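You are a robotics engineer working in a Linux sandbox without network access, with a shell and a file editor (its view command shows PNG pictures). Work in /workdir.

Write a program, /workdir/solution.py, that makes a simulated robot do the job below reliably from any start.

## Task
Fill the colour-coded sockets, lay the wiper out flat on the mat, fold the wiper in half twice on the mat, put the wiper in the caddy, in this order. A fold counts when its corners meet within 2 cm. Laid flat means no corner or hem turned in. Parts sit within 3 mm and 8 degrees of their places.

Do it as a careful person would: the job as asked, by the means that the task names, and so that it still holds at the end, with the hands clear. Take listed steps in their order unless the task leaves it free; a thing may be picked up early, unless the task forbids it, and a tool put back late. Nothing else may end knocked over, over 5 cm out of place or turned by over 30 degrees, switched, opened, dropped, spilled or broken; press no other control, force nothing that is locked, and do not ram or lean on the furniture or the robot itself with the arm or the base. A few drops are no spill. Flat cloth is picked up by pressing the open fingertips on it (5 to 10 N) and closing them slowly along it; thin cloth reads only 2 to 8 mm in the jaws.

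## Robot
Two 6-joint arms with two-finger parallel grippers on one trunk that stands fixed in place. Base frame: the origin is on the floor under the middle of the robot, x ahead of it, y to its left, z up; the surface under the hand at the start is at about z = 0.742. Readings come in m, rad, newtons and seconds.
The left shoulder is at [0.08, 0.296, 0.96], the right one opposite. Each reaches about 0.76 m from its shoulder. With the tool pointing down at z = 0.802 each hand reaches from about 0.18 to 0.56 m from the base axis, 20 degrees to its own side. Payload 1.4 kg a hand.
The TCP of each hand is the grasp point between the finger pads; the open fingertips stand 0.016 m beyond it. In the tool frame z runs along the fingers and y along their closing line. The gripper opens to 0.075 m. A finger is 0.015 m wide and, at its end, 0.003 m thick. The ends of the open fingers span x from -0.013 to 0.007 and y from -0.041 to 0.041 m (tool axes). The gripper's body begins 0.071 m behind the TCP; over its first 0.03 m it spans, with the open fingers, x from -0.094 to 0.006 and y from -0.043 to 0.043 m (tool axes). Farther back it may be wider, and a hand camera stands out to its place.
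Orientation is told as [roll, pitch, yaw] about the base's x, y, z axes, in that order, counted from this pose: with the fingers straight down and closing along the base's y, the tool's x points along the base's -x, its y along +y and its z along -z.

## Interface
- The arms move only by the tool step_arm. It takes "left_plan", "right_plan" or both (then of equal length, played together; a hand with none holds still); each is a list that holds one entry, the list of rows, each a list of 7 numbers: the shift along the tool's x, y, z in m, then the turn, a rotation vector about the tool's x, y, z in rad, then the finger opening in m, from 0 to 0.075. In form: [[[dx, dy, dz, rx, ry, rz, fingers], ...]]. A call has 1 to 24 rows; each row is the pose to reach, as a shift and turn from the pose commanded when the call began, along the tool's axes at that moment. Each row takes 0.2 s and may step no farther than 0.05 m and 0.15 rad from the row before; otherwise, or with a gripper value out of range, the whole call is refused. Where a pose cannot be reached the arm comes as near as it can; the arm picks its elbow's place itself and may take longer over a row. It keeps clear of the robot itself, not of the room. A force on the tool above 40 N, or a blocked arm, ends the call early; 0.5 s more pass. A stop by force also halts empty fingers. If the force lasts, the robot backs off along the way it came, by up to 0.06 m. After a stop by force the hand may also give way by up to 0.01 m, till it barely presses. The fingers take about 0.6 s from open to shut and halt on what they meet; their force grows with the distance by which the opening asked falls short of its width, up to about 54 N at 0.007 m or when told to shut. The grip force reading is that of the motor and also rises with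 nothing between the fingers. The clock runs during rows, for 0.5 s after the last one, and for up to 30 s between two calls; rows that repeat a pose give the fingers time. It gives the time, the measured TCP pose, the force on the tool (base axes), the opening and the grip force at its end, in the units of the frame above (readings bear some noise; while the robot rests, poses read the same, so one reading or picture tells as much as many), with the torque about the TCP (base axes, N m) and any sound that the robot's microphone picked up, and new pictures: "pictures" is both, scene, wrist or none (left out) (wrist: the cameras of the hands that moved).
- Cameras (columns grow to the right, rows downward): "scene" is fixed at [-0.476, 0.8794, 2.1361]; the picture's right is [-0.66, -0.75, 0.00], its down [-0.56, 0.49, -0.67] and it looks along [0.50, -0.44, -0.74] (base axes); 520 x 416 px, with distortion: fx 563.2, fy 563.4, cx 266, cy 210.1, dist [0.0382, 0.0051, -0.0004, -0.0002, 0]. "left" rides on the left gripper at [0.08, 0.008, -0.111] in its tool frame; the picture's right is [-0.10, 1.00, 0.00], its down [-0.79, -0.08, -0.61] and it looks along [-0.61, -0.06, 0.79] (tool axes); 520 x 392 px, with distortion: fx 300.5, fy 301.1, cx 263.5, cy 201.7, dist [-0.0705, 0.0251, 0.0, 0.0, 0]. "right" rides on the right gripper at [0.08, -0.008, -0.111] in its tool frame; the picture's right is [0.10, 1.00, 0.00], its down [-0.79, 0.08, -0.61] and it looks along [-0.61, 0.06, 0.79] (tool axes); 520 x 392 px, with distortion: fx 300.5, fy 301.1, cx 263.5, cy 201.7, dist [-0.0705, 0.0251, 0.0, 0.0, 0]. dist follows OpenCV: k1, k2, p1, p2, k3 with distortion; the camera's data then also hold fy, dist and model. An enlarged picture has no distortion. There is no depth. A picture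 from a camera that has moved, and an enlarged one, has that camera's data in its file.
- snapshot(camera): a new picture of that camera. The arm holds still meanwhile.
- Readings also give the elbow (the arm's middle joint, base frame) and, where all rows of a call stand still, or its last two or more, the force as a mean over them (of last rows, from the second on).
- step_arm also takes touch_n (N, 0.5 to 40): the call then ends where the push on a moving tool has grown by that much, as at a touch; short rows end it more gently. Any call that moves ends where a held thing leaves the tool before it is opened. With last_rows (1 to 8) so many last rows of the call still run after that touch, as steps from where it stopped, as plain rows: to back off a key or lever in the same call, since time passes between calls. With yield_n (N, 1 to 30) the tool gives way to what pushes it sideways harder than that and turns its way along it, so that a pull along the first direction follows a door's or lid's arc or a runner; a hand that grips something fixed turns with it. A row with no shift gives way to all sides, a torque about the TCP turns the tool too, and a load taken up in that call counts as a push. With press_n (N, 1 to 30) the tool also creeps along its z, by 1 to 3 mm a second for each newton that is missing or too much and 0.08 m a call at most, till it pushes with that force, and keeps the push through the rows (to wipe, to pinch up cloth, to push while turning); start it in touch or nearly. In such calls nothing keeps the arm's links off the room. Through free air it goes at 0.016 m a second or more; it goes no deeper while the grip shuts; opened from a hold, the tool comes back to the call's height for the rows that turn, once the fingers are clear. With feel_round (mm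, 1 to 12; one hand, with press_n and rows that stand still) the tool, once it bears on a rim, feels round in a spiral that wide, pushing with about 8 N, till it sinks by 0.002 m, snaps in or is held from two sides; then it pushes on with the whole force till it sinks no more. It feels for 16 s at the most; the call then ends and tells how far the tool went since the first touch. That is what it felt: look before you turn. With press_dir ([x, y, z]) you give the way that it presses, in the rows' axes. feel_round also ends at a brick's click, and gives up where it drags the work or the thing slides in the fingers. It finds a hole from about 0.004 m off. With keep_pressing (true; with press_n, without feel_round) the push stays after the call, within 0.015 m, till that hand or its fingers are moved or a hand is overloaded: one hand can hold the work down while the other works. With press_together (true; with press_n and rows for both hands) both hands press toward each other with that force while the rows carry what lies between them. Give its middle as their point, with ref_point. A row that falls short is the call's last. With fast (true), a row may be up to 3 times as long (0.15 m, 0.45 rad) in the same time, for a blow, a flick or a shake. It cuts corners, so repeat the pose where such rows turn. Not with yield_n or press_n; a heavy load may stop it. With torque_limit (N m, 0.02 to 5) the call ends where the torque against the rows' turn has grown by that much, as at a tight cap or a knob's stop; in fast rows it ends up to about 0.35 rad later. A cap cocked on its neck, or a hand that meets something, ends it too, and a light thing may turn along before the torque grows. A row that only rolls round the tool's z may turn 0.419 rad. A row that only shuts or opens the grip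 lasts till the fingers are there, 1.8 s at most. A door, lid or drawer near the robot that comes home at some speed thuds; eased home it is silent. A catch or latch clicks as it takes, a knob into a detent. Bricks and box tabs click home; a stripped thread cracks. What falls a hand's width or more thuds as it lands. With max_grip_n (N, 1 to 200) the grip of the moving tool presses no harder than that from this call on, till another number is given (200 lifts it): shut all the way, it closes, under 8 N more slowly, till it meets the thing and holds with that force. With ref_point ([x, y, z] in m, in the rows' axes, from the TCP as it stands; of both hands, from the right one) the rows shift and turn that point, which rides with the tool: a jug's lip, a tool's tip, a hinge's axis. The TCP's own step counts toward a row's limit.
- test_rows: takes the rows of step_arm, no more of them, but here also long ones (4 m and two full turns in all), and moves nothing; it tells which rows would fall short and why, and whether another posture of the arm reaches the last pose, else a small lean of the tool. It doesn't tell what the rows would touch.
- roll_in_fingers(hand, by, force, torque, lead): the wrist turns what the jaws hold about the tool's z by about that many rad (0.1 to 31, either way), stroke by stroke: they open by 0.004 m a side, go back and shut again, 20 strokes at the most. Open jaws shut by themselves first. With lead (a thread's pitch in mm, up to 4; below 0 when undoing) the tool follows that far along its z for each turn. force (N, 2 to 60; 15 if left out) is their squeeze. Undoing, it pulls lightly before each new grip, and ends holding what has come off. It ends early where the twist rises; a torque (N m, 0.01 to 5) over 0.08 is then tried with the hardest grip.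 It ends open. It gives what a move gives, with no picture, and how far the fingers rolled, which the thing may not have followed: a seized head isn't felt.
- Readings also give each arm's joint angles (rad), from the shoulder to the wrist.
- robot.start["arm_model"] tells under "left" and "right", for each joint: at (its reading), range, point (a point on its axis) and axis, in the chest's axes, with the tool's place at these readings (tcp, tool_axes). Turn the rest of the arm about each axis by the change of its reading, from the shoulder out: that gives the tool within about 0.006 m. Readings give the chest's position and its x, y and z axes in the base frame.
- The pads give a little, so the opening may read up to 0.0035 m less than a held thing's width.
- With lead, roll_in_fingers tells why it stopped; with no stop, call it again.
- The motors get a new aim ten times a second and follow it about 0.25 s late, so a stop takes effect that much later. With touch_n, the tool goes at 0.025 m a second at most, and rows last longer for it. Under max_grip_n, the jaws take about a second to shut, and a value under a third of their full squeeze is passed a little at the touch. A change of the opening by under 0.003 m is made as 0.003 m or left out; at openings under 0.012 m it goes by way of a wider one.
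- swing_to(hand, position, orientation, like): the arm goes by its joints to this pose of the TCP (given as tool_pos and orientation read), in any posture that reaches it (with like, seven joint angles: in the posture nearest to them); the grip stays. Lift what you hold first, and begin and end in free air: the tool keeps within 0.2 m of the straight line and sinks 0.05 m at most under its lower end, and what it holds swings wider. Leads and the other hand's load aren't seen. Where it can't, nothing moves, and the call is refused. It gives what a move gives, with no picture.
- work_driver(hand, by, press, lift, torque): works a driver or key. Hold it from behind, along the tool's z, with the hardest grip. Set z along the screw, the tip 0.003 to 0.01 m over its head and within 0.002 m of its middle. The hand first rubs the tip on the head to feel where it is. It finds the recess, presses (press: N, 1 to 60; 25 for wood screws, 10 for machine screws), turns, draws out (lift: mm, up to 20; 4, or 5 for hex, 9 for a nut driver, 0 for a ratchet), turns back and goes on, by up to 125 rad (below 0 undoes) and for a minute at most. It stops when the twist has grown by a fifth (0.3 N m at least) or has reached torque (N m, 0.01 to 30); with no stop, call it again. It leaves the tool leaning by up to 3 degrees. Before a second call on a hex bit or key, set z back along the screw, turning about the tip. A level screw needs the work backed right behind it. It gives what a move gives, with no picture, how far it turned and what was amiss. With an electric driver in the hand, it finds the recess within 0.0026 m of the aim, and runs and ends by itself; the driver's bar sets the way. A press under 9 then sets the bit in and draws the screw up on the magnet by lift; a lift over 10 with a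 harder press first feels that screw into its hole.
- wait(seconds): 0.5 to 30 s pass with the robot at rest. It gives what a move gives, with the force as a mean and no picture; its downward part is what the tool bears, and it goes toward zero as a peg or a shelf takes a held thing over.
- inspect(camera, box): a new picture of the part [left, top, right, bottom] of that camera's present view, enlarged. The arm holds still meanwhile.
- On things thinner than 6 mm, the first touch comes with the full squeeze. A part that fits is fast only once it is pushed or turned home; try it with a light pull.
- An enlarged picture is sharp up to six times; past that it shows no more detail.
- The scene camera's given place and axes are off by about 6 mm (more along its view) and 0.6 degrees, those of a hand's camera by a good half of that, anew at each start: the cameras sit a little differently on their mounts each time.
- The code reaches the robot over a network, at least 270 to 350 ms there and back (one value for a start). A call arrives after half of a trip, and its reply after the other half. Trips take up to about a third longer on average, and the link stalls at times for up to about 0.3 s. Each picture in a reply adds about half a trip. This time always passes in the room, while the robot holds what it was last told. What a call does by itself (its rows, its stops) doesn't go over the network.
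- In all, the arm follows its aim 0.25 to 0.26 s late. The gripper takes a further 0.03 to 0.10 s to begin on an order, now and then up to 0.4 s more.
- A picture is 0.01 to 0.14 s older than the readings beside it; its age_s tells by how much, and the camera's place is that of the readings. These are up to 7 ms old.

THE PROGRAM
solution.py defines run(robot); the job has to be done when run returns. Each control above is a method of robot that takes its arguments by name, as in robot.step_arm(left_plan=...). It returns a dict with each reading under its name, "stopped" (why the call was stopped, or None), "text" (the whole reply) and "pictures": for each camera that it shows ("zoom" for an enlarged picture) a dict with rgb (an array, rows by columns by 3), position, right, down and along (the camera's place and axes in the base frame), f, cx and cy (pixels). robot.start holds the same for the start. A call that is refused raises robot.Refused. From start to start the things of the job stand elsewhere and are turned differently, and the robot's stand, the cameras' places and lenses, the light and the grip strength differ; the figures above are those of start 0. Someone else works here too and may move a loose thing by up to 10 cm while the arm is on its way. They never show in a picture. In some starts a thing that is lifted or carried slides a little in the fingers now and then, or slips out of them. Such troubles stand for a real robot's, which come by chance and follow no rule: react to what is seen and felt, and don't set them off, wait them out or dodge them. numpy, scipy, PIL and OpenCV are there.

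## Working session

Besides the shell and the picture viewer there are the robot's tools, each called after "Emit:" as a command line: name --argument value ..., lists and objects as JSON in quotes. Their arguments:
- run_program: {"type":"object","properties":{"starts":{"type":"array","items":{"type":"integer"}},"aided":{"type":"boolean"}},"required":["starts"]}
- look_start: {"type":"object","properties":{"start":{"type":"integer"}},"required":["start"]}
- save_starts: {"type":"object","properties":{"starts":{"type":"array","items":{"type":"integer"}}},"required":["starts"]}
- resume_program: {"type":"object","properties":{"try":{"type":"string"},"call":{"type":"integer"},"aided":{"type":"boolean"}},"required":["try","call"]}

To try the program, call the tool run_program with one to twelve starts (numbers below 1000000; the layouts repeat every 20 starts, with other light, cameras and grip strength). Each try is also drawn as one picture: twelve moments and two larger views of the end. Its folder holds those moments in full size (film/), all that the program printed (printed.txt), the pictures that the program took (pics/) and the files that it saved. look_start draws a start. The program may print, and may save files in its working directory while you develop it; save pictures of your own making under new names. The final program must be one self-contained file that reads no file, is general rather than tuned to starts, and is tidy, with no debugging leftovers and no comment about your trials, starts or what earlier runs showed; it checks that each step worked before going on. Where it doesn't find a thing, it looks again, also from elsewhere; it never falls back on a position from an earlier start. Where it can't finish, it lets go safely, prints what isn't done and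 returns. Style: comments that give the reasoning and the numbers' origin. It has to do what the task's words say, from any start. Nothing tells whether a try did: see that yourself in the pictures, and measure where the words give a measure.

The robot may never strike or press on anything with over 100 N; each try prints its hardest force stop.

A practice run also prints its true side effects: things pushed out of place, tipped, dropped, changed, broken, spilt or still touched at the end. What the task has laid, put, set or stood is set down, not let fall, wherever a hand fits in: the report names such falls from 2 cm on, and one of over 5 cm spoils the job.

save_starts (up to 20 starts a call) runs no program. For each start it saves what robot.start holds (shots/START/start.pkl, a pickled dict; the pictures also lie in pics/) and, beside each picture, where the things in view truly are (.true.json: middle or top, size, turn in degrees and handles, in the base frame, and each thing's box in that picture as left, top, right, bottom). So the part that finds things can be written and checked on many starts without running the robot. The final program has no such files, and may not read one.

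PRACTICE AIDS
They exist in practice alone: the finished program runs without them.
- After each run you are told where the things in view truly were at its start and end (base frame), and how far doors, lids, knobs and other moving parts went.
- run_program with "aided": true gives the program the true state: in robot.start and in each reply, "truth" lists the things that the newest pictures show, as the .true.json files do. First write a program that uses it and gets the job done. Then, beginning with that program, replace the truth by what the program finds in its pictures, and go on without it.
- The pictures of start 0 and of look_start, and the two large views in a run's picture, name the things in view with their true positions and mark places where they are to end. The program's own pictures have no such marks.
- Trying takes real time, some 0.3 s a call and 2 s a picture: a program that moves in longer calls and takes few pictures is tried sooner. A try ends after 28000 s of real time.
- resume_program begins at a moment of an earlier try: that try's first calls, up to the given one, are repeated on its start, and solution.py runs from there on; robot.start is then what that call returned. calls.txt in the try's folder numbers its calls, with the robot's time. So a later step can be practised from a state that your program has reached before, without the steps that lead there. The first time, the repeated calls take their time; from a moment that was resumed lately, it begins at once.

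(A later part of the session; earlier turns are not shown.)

```bash
cd /workdir && sed -n 1,330p src/65_folding.py
```

```text
# ---------------------------------------------------------------------------------------------
# Steps 2 to 4: the wiper is laid out, folded twice and put away
# ---------------------------------------------------------------------------------------------

# Least widths in the fingers.  Empty they read 0, and each layer of cloth adds about 1 mm.
TWO_LAYERS, THREE_LAYERS, FOUR_LAYERS = 0.0012, 0.0028, 0.0035
OVER_RIM = STRIP_Z + 0.032      # held any lower, the drooping packet pushes the caddy along


def touching(xy, R):
    """Where the fingertips rest on cloth; a leaning tip meets it with its edge, 7 mm off its line."""
    return at(xy, MAT_Z + 0.001 + 0.007 * abs(R[2, 0]))


def facing_in(ahead, side, lean=0.0):
    """Axes of a hand that faces the other one and closes along `ahead`; leaning that way, it reaches farther.

    Tilted by 0.45, the two grippers' bodies stay 3 cm apart when their tips are 13 cm apart.
    """
    return turn(-lean * at(across(ahead), 0)) @ tool(angle_of(-side * across(ahead)), 0.45)


def polyline(corners, steps):
    """Rows along straight pieces between corners, no entry changing by more than its step."""
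    corners = np.array(corners, float)
    return [row for a, b in zip(corners, corners[1:])
            for row in np.linspace(a, b, int(np.max(np.abs(b - a) / steps)) + 2)[1:]]


class Folding:
    def __init__(self, rig, kitting):
        self.rig, self.kitting = rig, kitting
        self.near_edge, self.right_edge = rig.mat - MAT_HALF
        self.place = rig.mat + [-0.03, -0.33]       # where the wiper is expected
        self.ahead = np.array([1.0, 0.0])           # about the direction of its long side as it lay flat
        self.z = HEM_Z                              # the height of its outline
        self.smoothed = 0                           # the packet's hems have been flattened at so many corners
        self.askew = False                          # its top hem has been seen to fall short
        self.caddy_seen = False                     # since the packet was last moved toward it
        self.mishaps = 0                            # moves in a row that have gone wrong
        self.nudges = 0                             # moves of the packet where it has caught on the caddy

    # -- Looking

    def view(self, arm, target):
        """A picture with the target in the part of it that the fingers leave free; after a mishap, from elsewhere."""
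        yaw, height = arm.outward(target) + (0, -0.3, 0.5)[self.mishaps % 3], 0.96 - 0.02 * (self.mishaps % 3)
        for tilt in np.arange(-0.1, 0.7, 0.1):
            R = tool(yaw, tilt)
            p = at(target + target - arm.camera_at(at(target, height), R).on_plane([260, 120], MAT_Z), height)
            while p[0] < 0.25:      # keeps the camera off the robot's own deck
                p[0] += 0.01
            if arm.ease(p, R) > 0.03:
                self.rig.fly({arm: (p, R, OPEN)}, hold=1)
                return [self.rig.look(arm)]
        return []

    def survey(self):
        """Finds the wiper, and looks from more places until its whole hem has been seen."""
        arm, z = self.rig.left if self.place[1] > self.rig.mat[1] + 0.06 else self.rig.right, self.z
        self.clear_for(arm)
        cameras = self.view(arm, self.place)
        search = [self.place + shift for shift in ([0, -0.2], [0.15, 0], [0, 0.2], [-0.15, 0])] + [self.rig.mat]
        for _ in range(8):
            outline = Outline(cameras, self.place, z) if cameras else None
            if outline and outline.found:
                self.place = outline.centre
                if len(outline.unseen) < 4:
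                    break
                # The next view is aimed where most of the hem is still hidden.
                target = outline.unseen[(dist(outline.unseen[:, None], outline.unseen) < 0.1).sum(1).argmax()]
            elif search:
                target = search.pop(0)
            cameras += self.view(arm, target)
        if not (outline and outline.found):
            raise Unfinished("the wiper is nowhere to be seen")
        self.ahead = outline.facing(self.ahead).ahead
        return outline

    def clear_for(self, arm):
        other = self.rig.right if arm is self.rig.left else self.rig.left
        if other.pose[0][1] * other.side < 0.4:
            park(self.rig, other)

    # -- Touching

    def hover(self, spots, opening, outline):
        """Goes above {arm: (place, axes)}, and checks from there that the wiper is still as the outline has it."""
        self.rig.fly({arm: (at(xy, MAT_Z + 0.06), R, opening) for arm, (xy, R) in spots.items()}, hold=1)
        cameras = [self.rig.look(arm) for arm in spots]
        if not all(outline.agrees(camera) for camera in cameras):
            raise Unfinished("the wiper is no longer where it was")
        return cameras

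    def press(self, spots, opening, force):
        """Sets open fingertips down at {arm: (place, axes)}; returns the places commanded."""
        self.rig.fly({arm: (touching(xy, R) + 0.012 * UP, R, opening) for arm, (xy, R) in spots.items()}, pace=0.015)
        aims = {arm: touching(xy + 0.7 * (xy - arm.pose[0][:2]), R) for arm, (xy, R) in spots.items()}
        self.go({arm: [(aims[arm], R, opening, force * share) for share in (0, 0.3, 0.6, 1, 1)]
                 for arm, (_, R) in spots.items()})
        return aims

    def go(self, paths):
        stopped = self.rig.follow(paths)
        if stopped:
            raise Unfinished(f"a move with the wiper was cut short: {stopped}")

    def close(self, paths):
        """Like go, for closing fingers: a pleat that buckles between them can be taken for a lost hold and end the call."""
        for _ in range(4):
            if not self.rig.follow(paths):
                return
            gap = max(min(arm.width for arm in paths), 0)
            paths = {arm: [row for row in path if row[2] <= gap] for arm, path in paths.items()}

    def pinch(self, spots, opening, force, sound, shift=(0, 0)):
        """Presses on the wiper and closes slowly along it, while the hands move by `shift`.

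        Unless each hand's hold is then `sound`, the fingers smooth the cloth out again.
        """
        aims = self.press(spots, opening, force)

        def paths(rows):
            return {arm: [(aims[arm] + at(shift, 0) * (1 - gap / opening), R, gap, force * share) for gap, share in rows]
                    for arm, (_, R) in spots.items()}

        self.close(paths([(opening, 1)] + polyline([(opening, 1), (0, 1)], 0.0045) + [(0, 1)] * 3))
        if not all([sound(arm) for arm in spots]):
            self.rig.follow(paths(polyline([(0, 1), (opening, 1), (opening, 0)], [0.0045, 0.5])))
            raise Unfinished("the fingers didn't catch a clean pleat")
        self.go(paths([(0, 0.5), (0, 0)]))

    def even_pleat(self, arm):
        """Whether the hem lies flat on both sides of the shut fingers; a fingertip can ruck up a second pleat."""
        p, R = arm.pose
        steps = plane_grid([0, 0.025], [0.04, 0.02], 0.001)
        red = red_on_plane([self.rig.look(arm)], at(p[:2] + steps @ unit(R[:2, [1, 0]].T), HEM_Z))[1]
        hem = (red * steps[..., 1]).max(1)[np.abs(steps[:, 0, 0]) > 0.012]
        return arm.width > TWO_LAYERS and np.ptp(hem) < 0.009

    def check_hold(self, arms):
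        for arm in arms:
            if arm.width < TWO_LAYERS:
                raise Unfinished(f"the {arm.name} hand has no hold on the wiper")

    def rise(self, *arms):
        self.rig.withdraw(arms, 0.8, pace=0.015)

    def tilt_for(self, arm, spots, turns):
        """The yaws and the least tilt with which a hand follows these spots on the mat and turns."""
        yaws = turns + np.mean([arm.outward(xy) for xy in spots] - turns)
        some = np.linspace(0, len(spots) - 1, 4).astype(int)
        return yaws, max(arm.least_tilt([at(spots[i], MAT_Z), at(spots[i], MAT_Z + 0.06)], yaws[i]) for i in some)

    def drag(self, arm, outline, spots, yaws, tilt, opening):
        """Slides the wiper under open fingertips, which go through the spots and yaws.

        They hold it better than the mat does, so it follows them like a card.
        """
        start = {arm: (spots[0], tool(yaws[0], tilt))}
        self.clear_for(arm)
        self.hover(start, opening, outline)
        self.press(start, opening, 3)
        R = tool(yaws[-1], tilt)
        self.go({arm: [(touching(xy, R), tool(yaw, tilt), opening, 3) for xy, yaw in zip(spots, yaws)]})
        # Friction leaves the soft arm about 8 mm behind.
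        end = touching(2 * spots[-1] - arm.pose[0][:2], R)
        self.go({arm: [(end, R, opening, 3)] * 2 + [(touching(spots[-1], R), R, opening, 0)]})
        self.rise(arm)
        self.place = spots[-1] + turned(outline.centre - spots[0], yaws[-1] - yaws[0])
        self.ahead = turned(outline.ahead, yaws[-1] - yaws[0])

    def slide(self, outline, offset, stations):
        """Slides the folded wiper, held at an offset from its centre, through (x, y, turn) stations."""
        stations = [(*outline.centre, 0)] + stations
        rows = np.array(stations[:1] + polyline(stations, [0.015, 0.015, 0.08]))
        spots = rows[:, :2] + turned(offset, rows[:, 2])
        plans = {arm: self.tilt_for(arm, spots, rows[:, 2]) for arm in self.rig.arms}
        arm = min(plans, key=lambda arm: plans[arm][1] + 0.05 * arm.side)   # the right one is farther from the parts
        self.drag(arm, outline, spots, *plans[arm], OPEN)

    def tow(self, outline, goal, angle):
        """Draws the flat wiper to a goal and turns it by an angle.

        One layer buckles if it is pushed or twisted.  So it is held far to the front, at a spot
        behind which it swings by the angle of its own accord, as a trailer does.
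        """
        holds = plane_grid([0, 0], outline.size / 2 - 0.026, 0.01).reshape(-1, 2) @ [outline.ahead, outline.left]
        travels = goal + turned(holds, angle) - outline.centre - holds
        shares = np.linspace(0, 1, int(dist(travels, 0).max() / 0.015) + 3)
        spots, turns = outline.centre + holds + shares[:, None, None] * travels, np.zeros((len(shares), len(holds)))
        for i in range(1, len(shares)):
            # 0.008 m2 stands for the wiper's size; it comes from summing the friction over its area.
            levers = (across(turned(holds, turns[i - 1])) * travels).sum(1) * shares[1]
            turns[i] = turns[i - 1] + levers / (0.008 + dist(holds, 0) ** 2)
        # A pressing fingertip can catch on the mat's edge, so a hold ends before it would cross that.
        inside = (MAT_HALF - np.abs(spots - self.rig.mat)).min(-1)
        free = (inside * np.sign(inside[0]) > 0.019) & (spots[..., 0] > self.near_edge + 0.02)
        ends = np.cumprod(free & (dist(spots, self.rig.right.foot) < 0.61), 0).sum(0) - 1
        lead, length = (holds * unit(travels)).sum(1), dist(travels, 0) * shares[ends]
        cost = np.abs(angle - turns[ends, np.arange(len(ends))]) - 8 * lead * length + 20 * np.maximum(0.03 - lead, 0)
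        usable = np.nonzero((ends > 0) & (length > 0.015))[0]
        for i in usable[np.argsort(cost[usable])][:60:3]:
            way = spots[:ends[i] + 1, i]
            yaws, tilt = self.tilt_for(self.rig.right, way, turns[:ends[i] + 1, i])
            if tilt < 0.7:
                return self.drag(self.rig.right, outline, way, yaws, tilt, 0.016)
        raise Unfinished("the wiper is out of reach")

    # -- Step 2: flat on the mat

    def lay_out(self, outline):
        """One move toward the flat wiper's place on the mat; says whether it is there already.

        A hem that meets the mat's 2 mm step head on is turned under.  So one corner is lifted over
        the step, and the hem then climbs it slantwise, starting from that corner.
        """
        mat = self.rig.mat
        # At x = 0.48 both hands reach it well and have room to lay the first fold toward the robot.
        goal = np.array([np.clip(0.48, mat[0] - 0.04, mat[0] + 0.04), mat[1] - 0.03])
        # The left hand has the longer way to its hem, and is to get there with 2.5 cm to spare.
        while goal[1] < mat[1] and self.rig.left.ease(at(goal + [0.022, 0.096], MAT_Z), facing_in(heading(0), 1)) < 0.03:
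            goal[1] += 0.005
        angle, onto = angle_of(outline.ahead), outline.corners[[0, 3], 1] - self.right_edge
        if dist(outline.centre, goal) < 0.025 and abs(angle) < 0.15:
            return True
        # The far corner leads if it is the nearer to the mat, unless it would have to be lifted out of reach.
        end = 1 if angle > 0 and (onto[1] > 0.004 or mat[0] < 0.5) else -1

        def slanted(least, x, pick, depth):
            """Tows until the hem slants by `least`, with the corner that `pick` picks so deep on the mat."""
            slant = end * max(end * angle, least) - angle
            offsets = turned(outline.corners - outline.centre, slant)
            self.tow(outline, np.array([max(x, self.near_edge + 0.02 - offsets[:, 0].min()),
                                        self.right_edge + depth - pick(offsets[[0, 3], 1])]), slant)

        # Drawn by its near corner, the wiper swings toward the table's edge; by its far one, out of reach.
        x = self.near_edge + 0.21 if end > 0 else goal[0]
        if onto.min() > 0.01:
            self.tow(outline, goal, -angle)
        elif onto.max() > 0.06:         # there is room for the fingers on the mat
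            slanted(max(abs(angle), 0.3) + 0.1, outline.centre[0], min, 0.04)
        elif onto.max() > 0.004:
            slanted(0.3, outline.centre[0], max, 0.095)
        elif onto.max() < -0.06 or end * angle < 0.05 or end * (outline.centre[0] - x) > 0.04:
            slanted(0.15, x, max, -0.025)
        else:
            self.lift_corner(outline, end, 0.07 - onto.max())
        return False

    def stretch(self, outline):
        """Draws a pleat out of the unfolded wiper, by one end of the side that has lost most length."""
        arm, ends, options = self.rig.right, np.roll(outline.corners, -1, 0), []
        lost = WIPER[[1, 0, 1, 0]] - dist(outline.corners, ends)
        a, b = outline.corners[lost.argmax()], ends[lost.argmax()]
        for end, way in ((a, unit(a - b)), (b, unit(b - a))):
            spots = end + 0.03 * across(unit(b - a)) + np.linspace(-0.04, lost.max() - 0.02, 7)[:, None] * way
            yaws, tilt = self.tilt_for(arm, spots, np.zeros(len(spots)))
            inside = (MAT_HALF - np.abs(spots - self.rig.mat)).min(1)
            options.append((min((inside * np.sign(inside[0])).min(), 0.04) - 0.1 * tilt, spots, yaws, tilt))
        self.drag(arm, outline, *max(options, key=lambda option: option[0])[1:], 0.016)

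    def lift_corner(self, outline, end, by):
        """Pinches up the near (-1) or far (1) left corner, and lays it down again farther to the left."""
        arm, left, yaw = self.rig.right, outline.left, angle_of(outline.ahead)
        corner, inset = outline.corners[3 * (end > 0)], 0.022 * end * outline.ahead + 0.027 * left
        swing = 2.5 * end * by      # rad a metre: see tow
        R = tool(yaw, max(arm.least_tilt([at(corner - inset + [0, k * by], MAT_Z + z) for z in (0, 0.06)], yaw + k * swing)
                          for k in (0, 1)))
        camera, = self.hover({arm: (corner - inset, R)}, 0.04, outline)
        xy = corner_seen(camera, corner, unit(inset)) - inset
        self.pinch({arm: (xy, R)}, 0.04, 7, lambda arm: arm.width > TWO_LAYERS, -0.02 * left)
        start = xy - 0.02 * left
        goal, R_goal = start + [0, by], turn(swing * UP) @ R
        rows = polyline([(*start, 0.004, 0), (*start, 0.024, 0), (*(goal - [0, 0.01]), 0.024, swing), (*goal, 0.014, swing),
                         (*goal, 0.004, swing)], [0.01, 0.01, 0.008, 0.1])
        self.go({arm: [(at(row, MAT_Z + row[2]), turn(row[3] * UP) @ R, 0) for row in rows]})
        # Opening under pressure, the outer finger draws the pleat out again; the hand moves on to take up slack.
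        rows = polyline([(0, 0), (0, 5), (0.04, 5), (0.04, 0)], [0.004, 1.5])
        self.go({arm: [(touching(goal + gap / 2 * (turned(left, swing) + [0, 0.7]), R_goal), R_goal, gap, force)
                       for gap, force in rows]})
        self.rise(arm)
        self.place, self.ahead = outline.centre + [swing / 8, by / 2], turned(outline.ahead, swing)

    # -- Step 3: the folds

    def lean_for(self, spots, ahead, height):
        return max(arm.least_lean([at(xy, MAT_Z + height)], lambda lean: facing_in(ahead, arm.side, lean))
                   for arm, xy in spots.items())

    def fold_first(self, outline):
        """Lifts the wiper by the middles of its long hems, so that the halves hang together, and lays it down."""
        rig, ahead = self.rig, outline.ahead
        # The near half goes underneath and loses 2 to 8 mm on the way, most on the left; the holds make up for it.
        spots = {rig.left: outline.corners[[0, 3]].mean(0) - 0.025 * outline.left + 0.0035 * ahead,
                 rig.right: outline.corners[[1, 2]].mean(0) + 0.025 * outline.left + 0.001 * ahead}
        top = max(self.near_edge + 0.22 - outline.centre[0], 0.01)
        lean = self.lean_for({arm: xy + top * ahead for arm, xy in spots.items()}, ahead, 0.18)

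        def holds(lean):
            return {arm: (xy, facing_in(ahead, arm.side, lean)) for arm, xy in spots.items()}

        self.hover(holds(self.lean_for(spots, ahead, 0.06)), 0.04, outline)
        self.pinch(holds(0), 0.04, 7, self.even_pleat)
        # The halves hang 14 to 17 cm long.  Their hems are first brushed along the mat until they trail, and
        # then kept taut on the way down; set down slack, the lower hem would be rolled under.
        way = [(0, 0.18), (0, 0.17), (0.07, 0.137), (0.12, 0.1), (0.165, 0.052), (0.19, 0.015), (0.21, 0.006)]
        rows = polyline([(0, 0.005, 0)] + [(top - back, height, lean * (1 - back / 0.21)) for back, height in way],
                        [0.011, 0.011, 0.1])
        self.go({arm: [(at(xy + shift * ahead, MAT_Z + height), facing_in(ahead, arm.side, lean), 0)
                       for shift, height, lean in rows] for arm, xy in spots.items()})
        self.check_hold(spots)
        rig.grip({arm: 0.04 for arm in spots}, rows=4)
        self.rise(*spots)
        self.place = outline.centre + (top - 0.135) * ahead

    def turn_strip(self, outline):
        """Slides the strip to where the second fold is made: pointing ahead, its open side to the left."""
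        # Nearer than 0.26 the hands would meet the robot's deck; farther left, the parts in their sockets.
        goal = np.array([max(0.26, self.near_edge + 0.015) + WIPER[1] / 2, self.rig.mat[1]])
        angle = np.pi / 2 - angle_of(outline.ahead)
        if dist(outline.centre, goal) < 0.014 and abs(angle) < 0.1:
            return True
        # While it turns, its corners are to stay on the mat.
        pivot = np.maximum(goal, self.rig.mat - MAT_HALF + 0.175)
        stations = [(*pivot, 0), (*pivot, angle)] if abs(angle) > 0.3 else []
        self.slide(outline, np.zeros(2), stations + [(*goal, angle)])
        return False
```

```bash
cd /workdir && sed -n 330,601p src/65_folding.py; cat src/90_run.py
```

```text
        return False

    def fold_second(self, outline):
        """Carries the strip's near end over onto its far end."""
        rig, ahead, left = self.rig, -outline.left, outline.ahead
        near, far = outline.corners[[3, 0]].mean(0), outline.corners[[2, 1]]
        opening = 0.04      # of the fingers; as much cloth goes into the pleat, and comes out of it again

        def hands(middle, left):
            return {arm: middle + arm.side * (outline.size[0] / 2 - 0.021) * left for arm in rig.arms}

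        def poses(middle, left, height, lean, gap):
            return {arm: (at(xy, MAT_Z + height), facing_in(-across(left), arm.side, lean), gap)
                    for arm, xy in hands(middle, left).items()}

        def swing(shares, end, end_left, lean):
            """An arch 7.5 cm high, well within the 10 cm of cloth between the fingers and the fold."""
            path = [poses(start + k * (end - start), unit(left + k * (end_left - left)),
                          0.006 + 0.008 * k + 0.15 * np.sqrt(k - k * k), lean * k, 0) for k in shares]
            self.go({arm: [row[arm] for row in path] for arm in rig.arms})
            self.check_hold(rig.arms)

        # The inner fingers pin the strip and the outer ones, from 5 mm beyond it, push its hem toward
        # them: so both layers buckle.
        start = near + (opening - 0.005) * ahead
        holds = {arm: (xy, facing_in(ahead, arm.side, 0.05))
                 for arm, xy in hands(start - opening / 2 * ahead, left).items()}
        self.hover(holds, opening, outline)
        self.pinch(holds, opening, 8, lambda arm: arm.width > THREE_LAYERS, opening / 2 * ahead)
        shares = (1 - np.cos(np.linspace(0, np.pi, 25)[1:])) / 2
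        swing(shares[:11], far.mean(0) - opening * ahead, left, 0)

        # Pinching draws the far end a centimetre or two out of place, so it is measured again from half way.
        far = np.array([corner_seen(rig.look(arm), xy, unit(ahead + arm.side * left)) for arm, xy in zip(rig.arms, far)])
        end_left = unit(far[0] - far[1])
        ahead = -across(end_left)
        end = far.mean(0) - opening * ahead
        swing(shares[11:], end, end_left, self.lean_for(hands(end, end_left), ahead, 0.012))

        # The hem stands up between the fingers.  The near one stays in front of it while they open, and
        # then passes on above it, so that it springs out flat.
        lean = self.lean_for(hands(end + 0.036 * ahead, end_left), ahead, 0.04)
        for shift, height in (0.002, 0.016), (0.013, 0.028):
            middle = at(end + shift * ahead, height) + 0.045 / 2 * at(np.cos(lean) * ahead, np.sin(lean))
            rig.fly(poses(middle[:2], end_left, middle[2], lean, 0.045), pace=0.005)
        rig.fly(poses(end, end_left, 0.13, lean, None))
        self.place, self.z, self.smoothed = end - 0.015 * ahead, PACKET_Z, 0

    def turn_packet(self, outline):
        """Turns the packet so that its last fold faces the tray; says whether it does already."""
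        angle = wrap(self.kitting.caddy.yaw - angle_of(outline.ahead))
        if abs(angle) < 0.3:
            return True
        self.slide(outline, np.zeros(2), [(*outline.centre, angle)])
        return False

    def pin(self, arm, side, spot, outline, tilt, stages):
        """Pins the packet with a hand's left (1) or right (-1) fingertip.

        Returns the path on which that one stays while the other goes through (opening, roll, force) stages.
        """
        yaw, (gap, roll, force) = angle_of(outline.ahead), stages[0]
        middle, R = spot - side * gap / 2 * outline.left, tool(yaw, tilt, roll)
        self.rig.fly({arm: (at(middle, MAT_Z + 0.035), R, gap)})
        tip = self.press({arm: (middle, R)}, gap, force)[arm] + side * gap / 2 * R[:, 1] + 0.0035 * UP
        rows = [(tool(yaw, tilt, roll), gap, force) for gap, roll, force in polyline(stages, [0.004, 0.05, 1.5])]
        return {arm: [(tip - side * gap / 2 * R[:, 1], R, gap, force) for R, gap, force in rows]}

    def flatten_hem(self, outline, end):
        """Takes out what the pinch leaves in the upper layers at the near (-1) or far (1) corner.

        A ruck is brushed out to the hem.  A kink 15 mm from the hem, pressed flat, springs back to 45 degrees, so
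        it is bent the other way: one fingertip holds the hem down and draws it toward the other, raising an arch.
        """
        rig, arm, left, yaw = self.rig, self.rig.right, outline.left, angle_of(outline.ahead)
        hem = outline.corners[1 + (end > 0)] - 0.016 * end * outline.ahead
        tilt = max(arm.least_tilt([at(hem + inset * left, MAT_Z + z) for z in (0, 0.06)], yaw, roll=roll)
                   for inset, roll in ((0.07, -0.15), (0.03, 0)))

        def stroke(spot, *stages):
            self.go(self.pin(arm, 1, spot, outline, tilt, stages))
            rig.withdraw([arm], MAT_Z + 0.035, pace=0.015)

        self.clear_for(arm)
        self.hover({arm: (hem, tool(yaw, tilt))}, 0.012, outline)
        for _ in range(3):
            # These rolls keep the brushing finger 3 mm above the pinning one, just touching the top layer.
            stroke(hem + OPEN * left, (0.012, -0.15, 4), (0.03, -0.1, 4), (OPEN, -0.05, 4), (OPEN, -0.05, 4), (OPEN, -0.05, 0))
            # The stroke can take the whole packet along by a centimetre, so its edge is measured again too.
            rig.fly({arm: (at(hem, MAT_Z + 0.06), tool(yaw, tilt), 0.012)}, hold=1)
            camera = rig.look(arm)
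            hem = edge_seen(camera, hem, -left)
            top = top_hem_seen(camera, hem, left)
            if dist(top, hem) < 0.014:
                break
        self.askew |= dist(top, hem) > 0.024    # the task's 2 cm, and 4 mm that a raised hem gains when laid flat
        stroke(top + 0.033 * left, (0.012, -0.15, 4), (0.034, -0.15, 4), (0.034, 0, 4), (0.034, 0, 4),
               (0.023, 0, 4), (0.023, 0, 4), (0.034, 0, 4), (0.034, 0, 0))
        self.rise(arm)

    # -- Step 4: into the caddy

    def tray_plan(self):
        """How far along the tray the packet is to lie, and the hand's tilts on the mat and in the tray.

        A tilted hand reaches farther, but its camera then hangs low over the parts in their sockets.
        """
        arm, caddy, options = self.rig.left, self.kitting.caddy, []
        for along in np.arange(0.13, 0.195, 0.01):      # the packet then has a centimetre to spare at each end
            def tilt(aside, least):
                return arm.least_tilt([at(caddy.place([along, aside]), z) for z in (TRAY_Z, OVER_RIM)], caddy.yaw, least)

            first = tilt(-0.135, 0)
            last = tilt(0.075, tilt(-0.05, max(first - 0.2, 0)))    # a greater change would twist the packet
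            room = min(hand_room(at(caddy.place([along, aside]), z), tool(caddy.yaw, last), 0.03, self.kitting.things())
                       for aside, z in ((-0.05, OVER_RIM), (0, STRIP_Z + 0.01), (0.04, TRAY_Z + 0.01), (0.07, TRAY_Z + 0.006)))
            options.append((min(room, 0.02) - 0.1 * first - 0.1 * abs(along - 0.15), along, first, last))
        return max(options)[1:]

    def line_up(self, outline):
        """Slides the packet abreast of the tray, with room for a leaning hand; says whether it is there already."""
        caddy = self.kitting.caddy
        goal, angle = caddy.place([self.tray_plan()[0], -0.355]), wrap(caddy.yaw - angle_of(outline.ahead))
        if np.all(np.abs(caddy.local(outline.centre) - caddy.local(goal)) < [0.015, 0.02]) and abs(angle) < 0.12:
            return True
        self.slide(outline, -0.025 * outline.ahead, [(*goal, angle)])
        return False

    def scoop(self, outline):
        """Takes the packet by its last fold, while the other hand keeps it from sliding away.

        The fold is a loop whose tip stands 7 mm off the mat.  One finger slides under it like a
        spatula and the other comes down on it, so that no layer is shifted against another.
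        """
        rig, arm, left, yaw = self.rig, self.rig.left, outline.left, angle_of(outline.ahead)
        fold = outline.corners[[0, 3]].mean(0)
        # Rolled by 0.9, the gripper's body just clears the mat.  For more reach it comes in slantwise, not
        # tilted: a raised corner of the fingertip would dent the loop instead of passing under it.
        slant = arm.least_lean([at(fold - 0.035 * left, z) for z in (MAT_Z, OVER_RIM)],
                               lambda slant: tool(yaw + slant, 0, -0.9))
        R = tool(yaw + slant, 0, -0.9)
        self.clear_for(arm)
        camera, = self.hover({arm: (fold + 0.02 * left, R)}, 0.028, outline)
        edge = edge_seen(camera, fold, left)
        spot = edge - 0.105 * left
        leaning_away = tool(yaw, rig.right.least_tilt([at(spot, z) for z in (MAT_Z, 0.8)], yaw, roll=0.3), 0.3)
        rig.fly({rig.right: (at(spot - 0.03 * left, 0.81), leaning_away, 0.012)})
        self.press({rig.right: (spot, leaning_away)}, 0.012, 4)

        def pose(gap, under, lag):
            """The hand with its lower fingertip so far under the fold, 1.5 mm off the mat: in touch it would dig in."""
            return touching(edge - under * left, R) + 0.002 * UP - gap / 2 * R[:, 1] + lag, R, gap

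        lag = np.zeros(3)
        for height in (0.008, 0.001):
            rig.fly({arm: pose(0.028, -0.01, lag + height * UP)}, pace=0.012)
            lag += 0.7 * (pose(0.028, -0.01, height * UP)[0] - arm.pose[0])
        # If only the outer loop is caught, the layers would be drawn apart; the fingers then go in deeper.
        last = 0.028, -0.01
        for under in (0.018, 0.028, 0.034):
            rows = polyline([last, (0.028, last[1]), (0.028, under), (0, under + 0.008)], [0.0045, 0.004])
            self.go({arm: [pose(gap, depth, lag) for gap, depth in rows + rows[-1:] * 3]})
            if arm.width > FOUR_LAYERS:
                break
            last = rows[-1]
        self.rise(rig.right)
        self.check_hold([arm])

    def put_away(self, outline):
        """Draws the packet by its last fold over the tray's rim, and lays it down inside."""
        rig, arm, caddy = self.rig, self.rig.left, self.kitting.caddy
        along, first, last = self.tray_plan()
        self.scoop(outline)

        def clear(p, R, gap):
            """The pose, raised until the hand keeps off the parts."""
            while hand_room(p, R, gap, self.kitting.things()) < 0.008:
                p = p + 0.002 * UP
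            return p, R, gap

        def inside(aside, z, tilt):
            return at(caddy.place([along, aside]), z), tool(caddy.yaw, tilt)

        poses = [(at(arm.pose[0], MAT_Z + 0.008), arm.pose[1]), inside(-0.135, OVER_RIM, first),
                 inside(-0.05, OVER_RIM, last), inside(0.055, TRAY_Z + 0.01, last)]
        self.caddy_seen = False
        self.go({arm: [clear(*pose, 0) for pose in glide(poses, 0.012)]})
        self.check_hold([arm])
        # The inner finger stays where it is, and the outer one stops short of the wall.
        rig.move({arm: clear(*inside(0.065, TRAY_Z + 0.01, last), 0.024)}, pace=0.006, hold=2)
        self.rise(arm)
        self.place = caddy.place([along, 0])

    def settle(self, outline):
        """Slides a packet that lies across the rim on into the tray or, if it is mostly outside, back."""
        caddy = self.kitting.caddy
        self.nudges += 1
        if self.nudges > 4:
            raise Unfinished("the wiper won't lie within the tray")
        along, first, last = self.tray_plan()
        here, aside = caddy.local(outline.centre)
        # It is held 4 cm off its middle, away from the rim, and no nearer to the parts than when it is put in.
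        hold, goal, tilt = (0.04, 0.04, last) if aside > -0.1 else (-0.04, -0.25, first)
        rows = [(max(here, along), min(aside + hold, 0.06), 0),
                (along + max(along - here, 0), goal, wrap(caddy.yaw - angle_of(outline.ahead)))]
        rows = np.array(rows[:1] + polyline(rows, [0.015, 0.015, 0.08]))
        spots, yaws = caddy.place(rows[:, :2]), caddy.yaw + rows[:, 2] - rows[-1, 2] / 2
        tilt = self.rig.left.least_tilt([at(xy, MAT_Z + z) for xy in spots[[0, -1]] for z in (0, 0.06)], caddy.yaw, tilt)
        self.drag(self.rig.left, outline, spots, yaws, tilt, 0.02)

    # -- The order of the work

    def recover(self):
        """After a mishap: lowers what is still held, lets go of it and gets the hands clear."""
        rig = self.rig
        for arm in rig.arms:
            p, R = arm.pose
            if arm.gap < 0.005 and arm.width > 0.001:
                rig.move({arm: (at(p, min(p[2], self.kitting.floor_at(p) + 0.012)), R, 0)}, pace=0.012)
        rig.grip({arm: max(arm.width, 0.03) for arm in rig.arms}, rows=4)
        self.rise(*rig.arms)
        rig.withdraw(rig.arms, 0.87)

    def advance(self):
        """Looks how far the work has got, and makes the next move; says whether it is all done."""
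        outline, caddy = self.survey(), self.kitting.caddy
        folds = outline.folds()
        ready = self.smoothed == 2
        if ready and not self.caddy_seen:
            self.kitting.run()      # makes sure of the parts again, and finds where the caddy now stands
            self.caddy_seen = True
        on_caddy = ready and caddy.within(CADDY_BOX, outline.corners).any()
        if on_caddy and not caddy.within(TRAY_BOX, outline.corners, 0.005).all():
            self.settle(outline)
        elif folds is None and outline.area > 0.75 * WIPER.prod():
            self.stretch(outline)
        elif folds is None:
            raise Unfinished("the wiper lies neither flat nor evenly folded")
        elif folds == 0:
            if self.lay_out(outline):
                self.fold_first(outline)
        elif folds == 1:
            if self.turn_strip(outline):
                self.fold_second(outline)
        elif on_caddy:
            return True
        elif not ready:
            if self.turn_packet(outline):
                self.flatten_hem(outline, (1, -1)[self.smoothed])
                self.smoothed += 1
        elif self.line_up(outline):
            self.put_away(outline)
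        return False

    def run(self):
        """Lays the wiper out, folds it twice and puts it away; without mishaps that takes about 12 moves."""
        for _ in range(30):
            try:
                if self.mishaps:
                    self.recover()
                if self.advance():
                    break
                self.mishaps = 0
            except Unfinished as mishap:
                self.mishaps += 1
                if self.mishaps > 5:
                    raise
                print(f"trying again: {mishap}")
        else:
            raise Unfinished("the wiper's moves don't lead to the goal")
        if self.askew:
            raise Unfinished("it is in the caddy, but its corners were seen more than 2 cm apart")


# ---------------------------------------------------------------------------------------------
# The job
# ---------------------------------------------------------------------------------------------

def run(robot):
    rig = Rig(robot)
    work = kitting = Kitting(rig)
    undone = "filling the sockets, and all that is to be done with the wiper"
    try:
        calibrate(rig)
        kitting.run()
        park(rig, rig.left)
        work, undone = Folding(rig, kitting), "getting the wiper, folded twice, into the caddy"
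        work.run()
        print("done: the parts are in their sockets and the folded wiper is in the caddy")
    except Exception as reason:     # whatever has gone wrong, the hands must still let go and get clear
        print(f"not done: {undone} ({reason})")
        with suppress(Unfinished):
            work.recover()
    with suppress(Unfinished):
        park(rig, *rig.arms)
```

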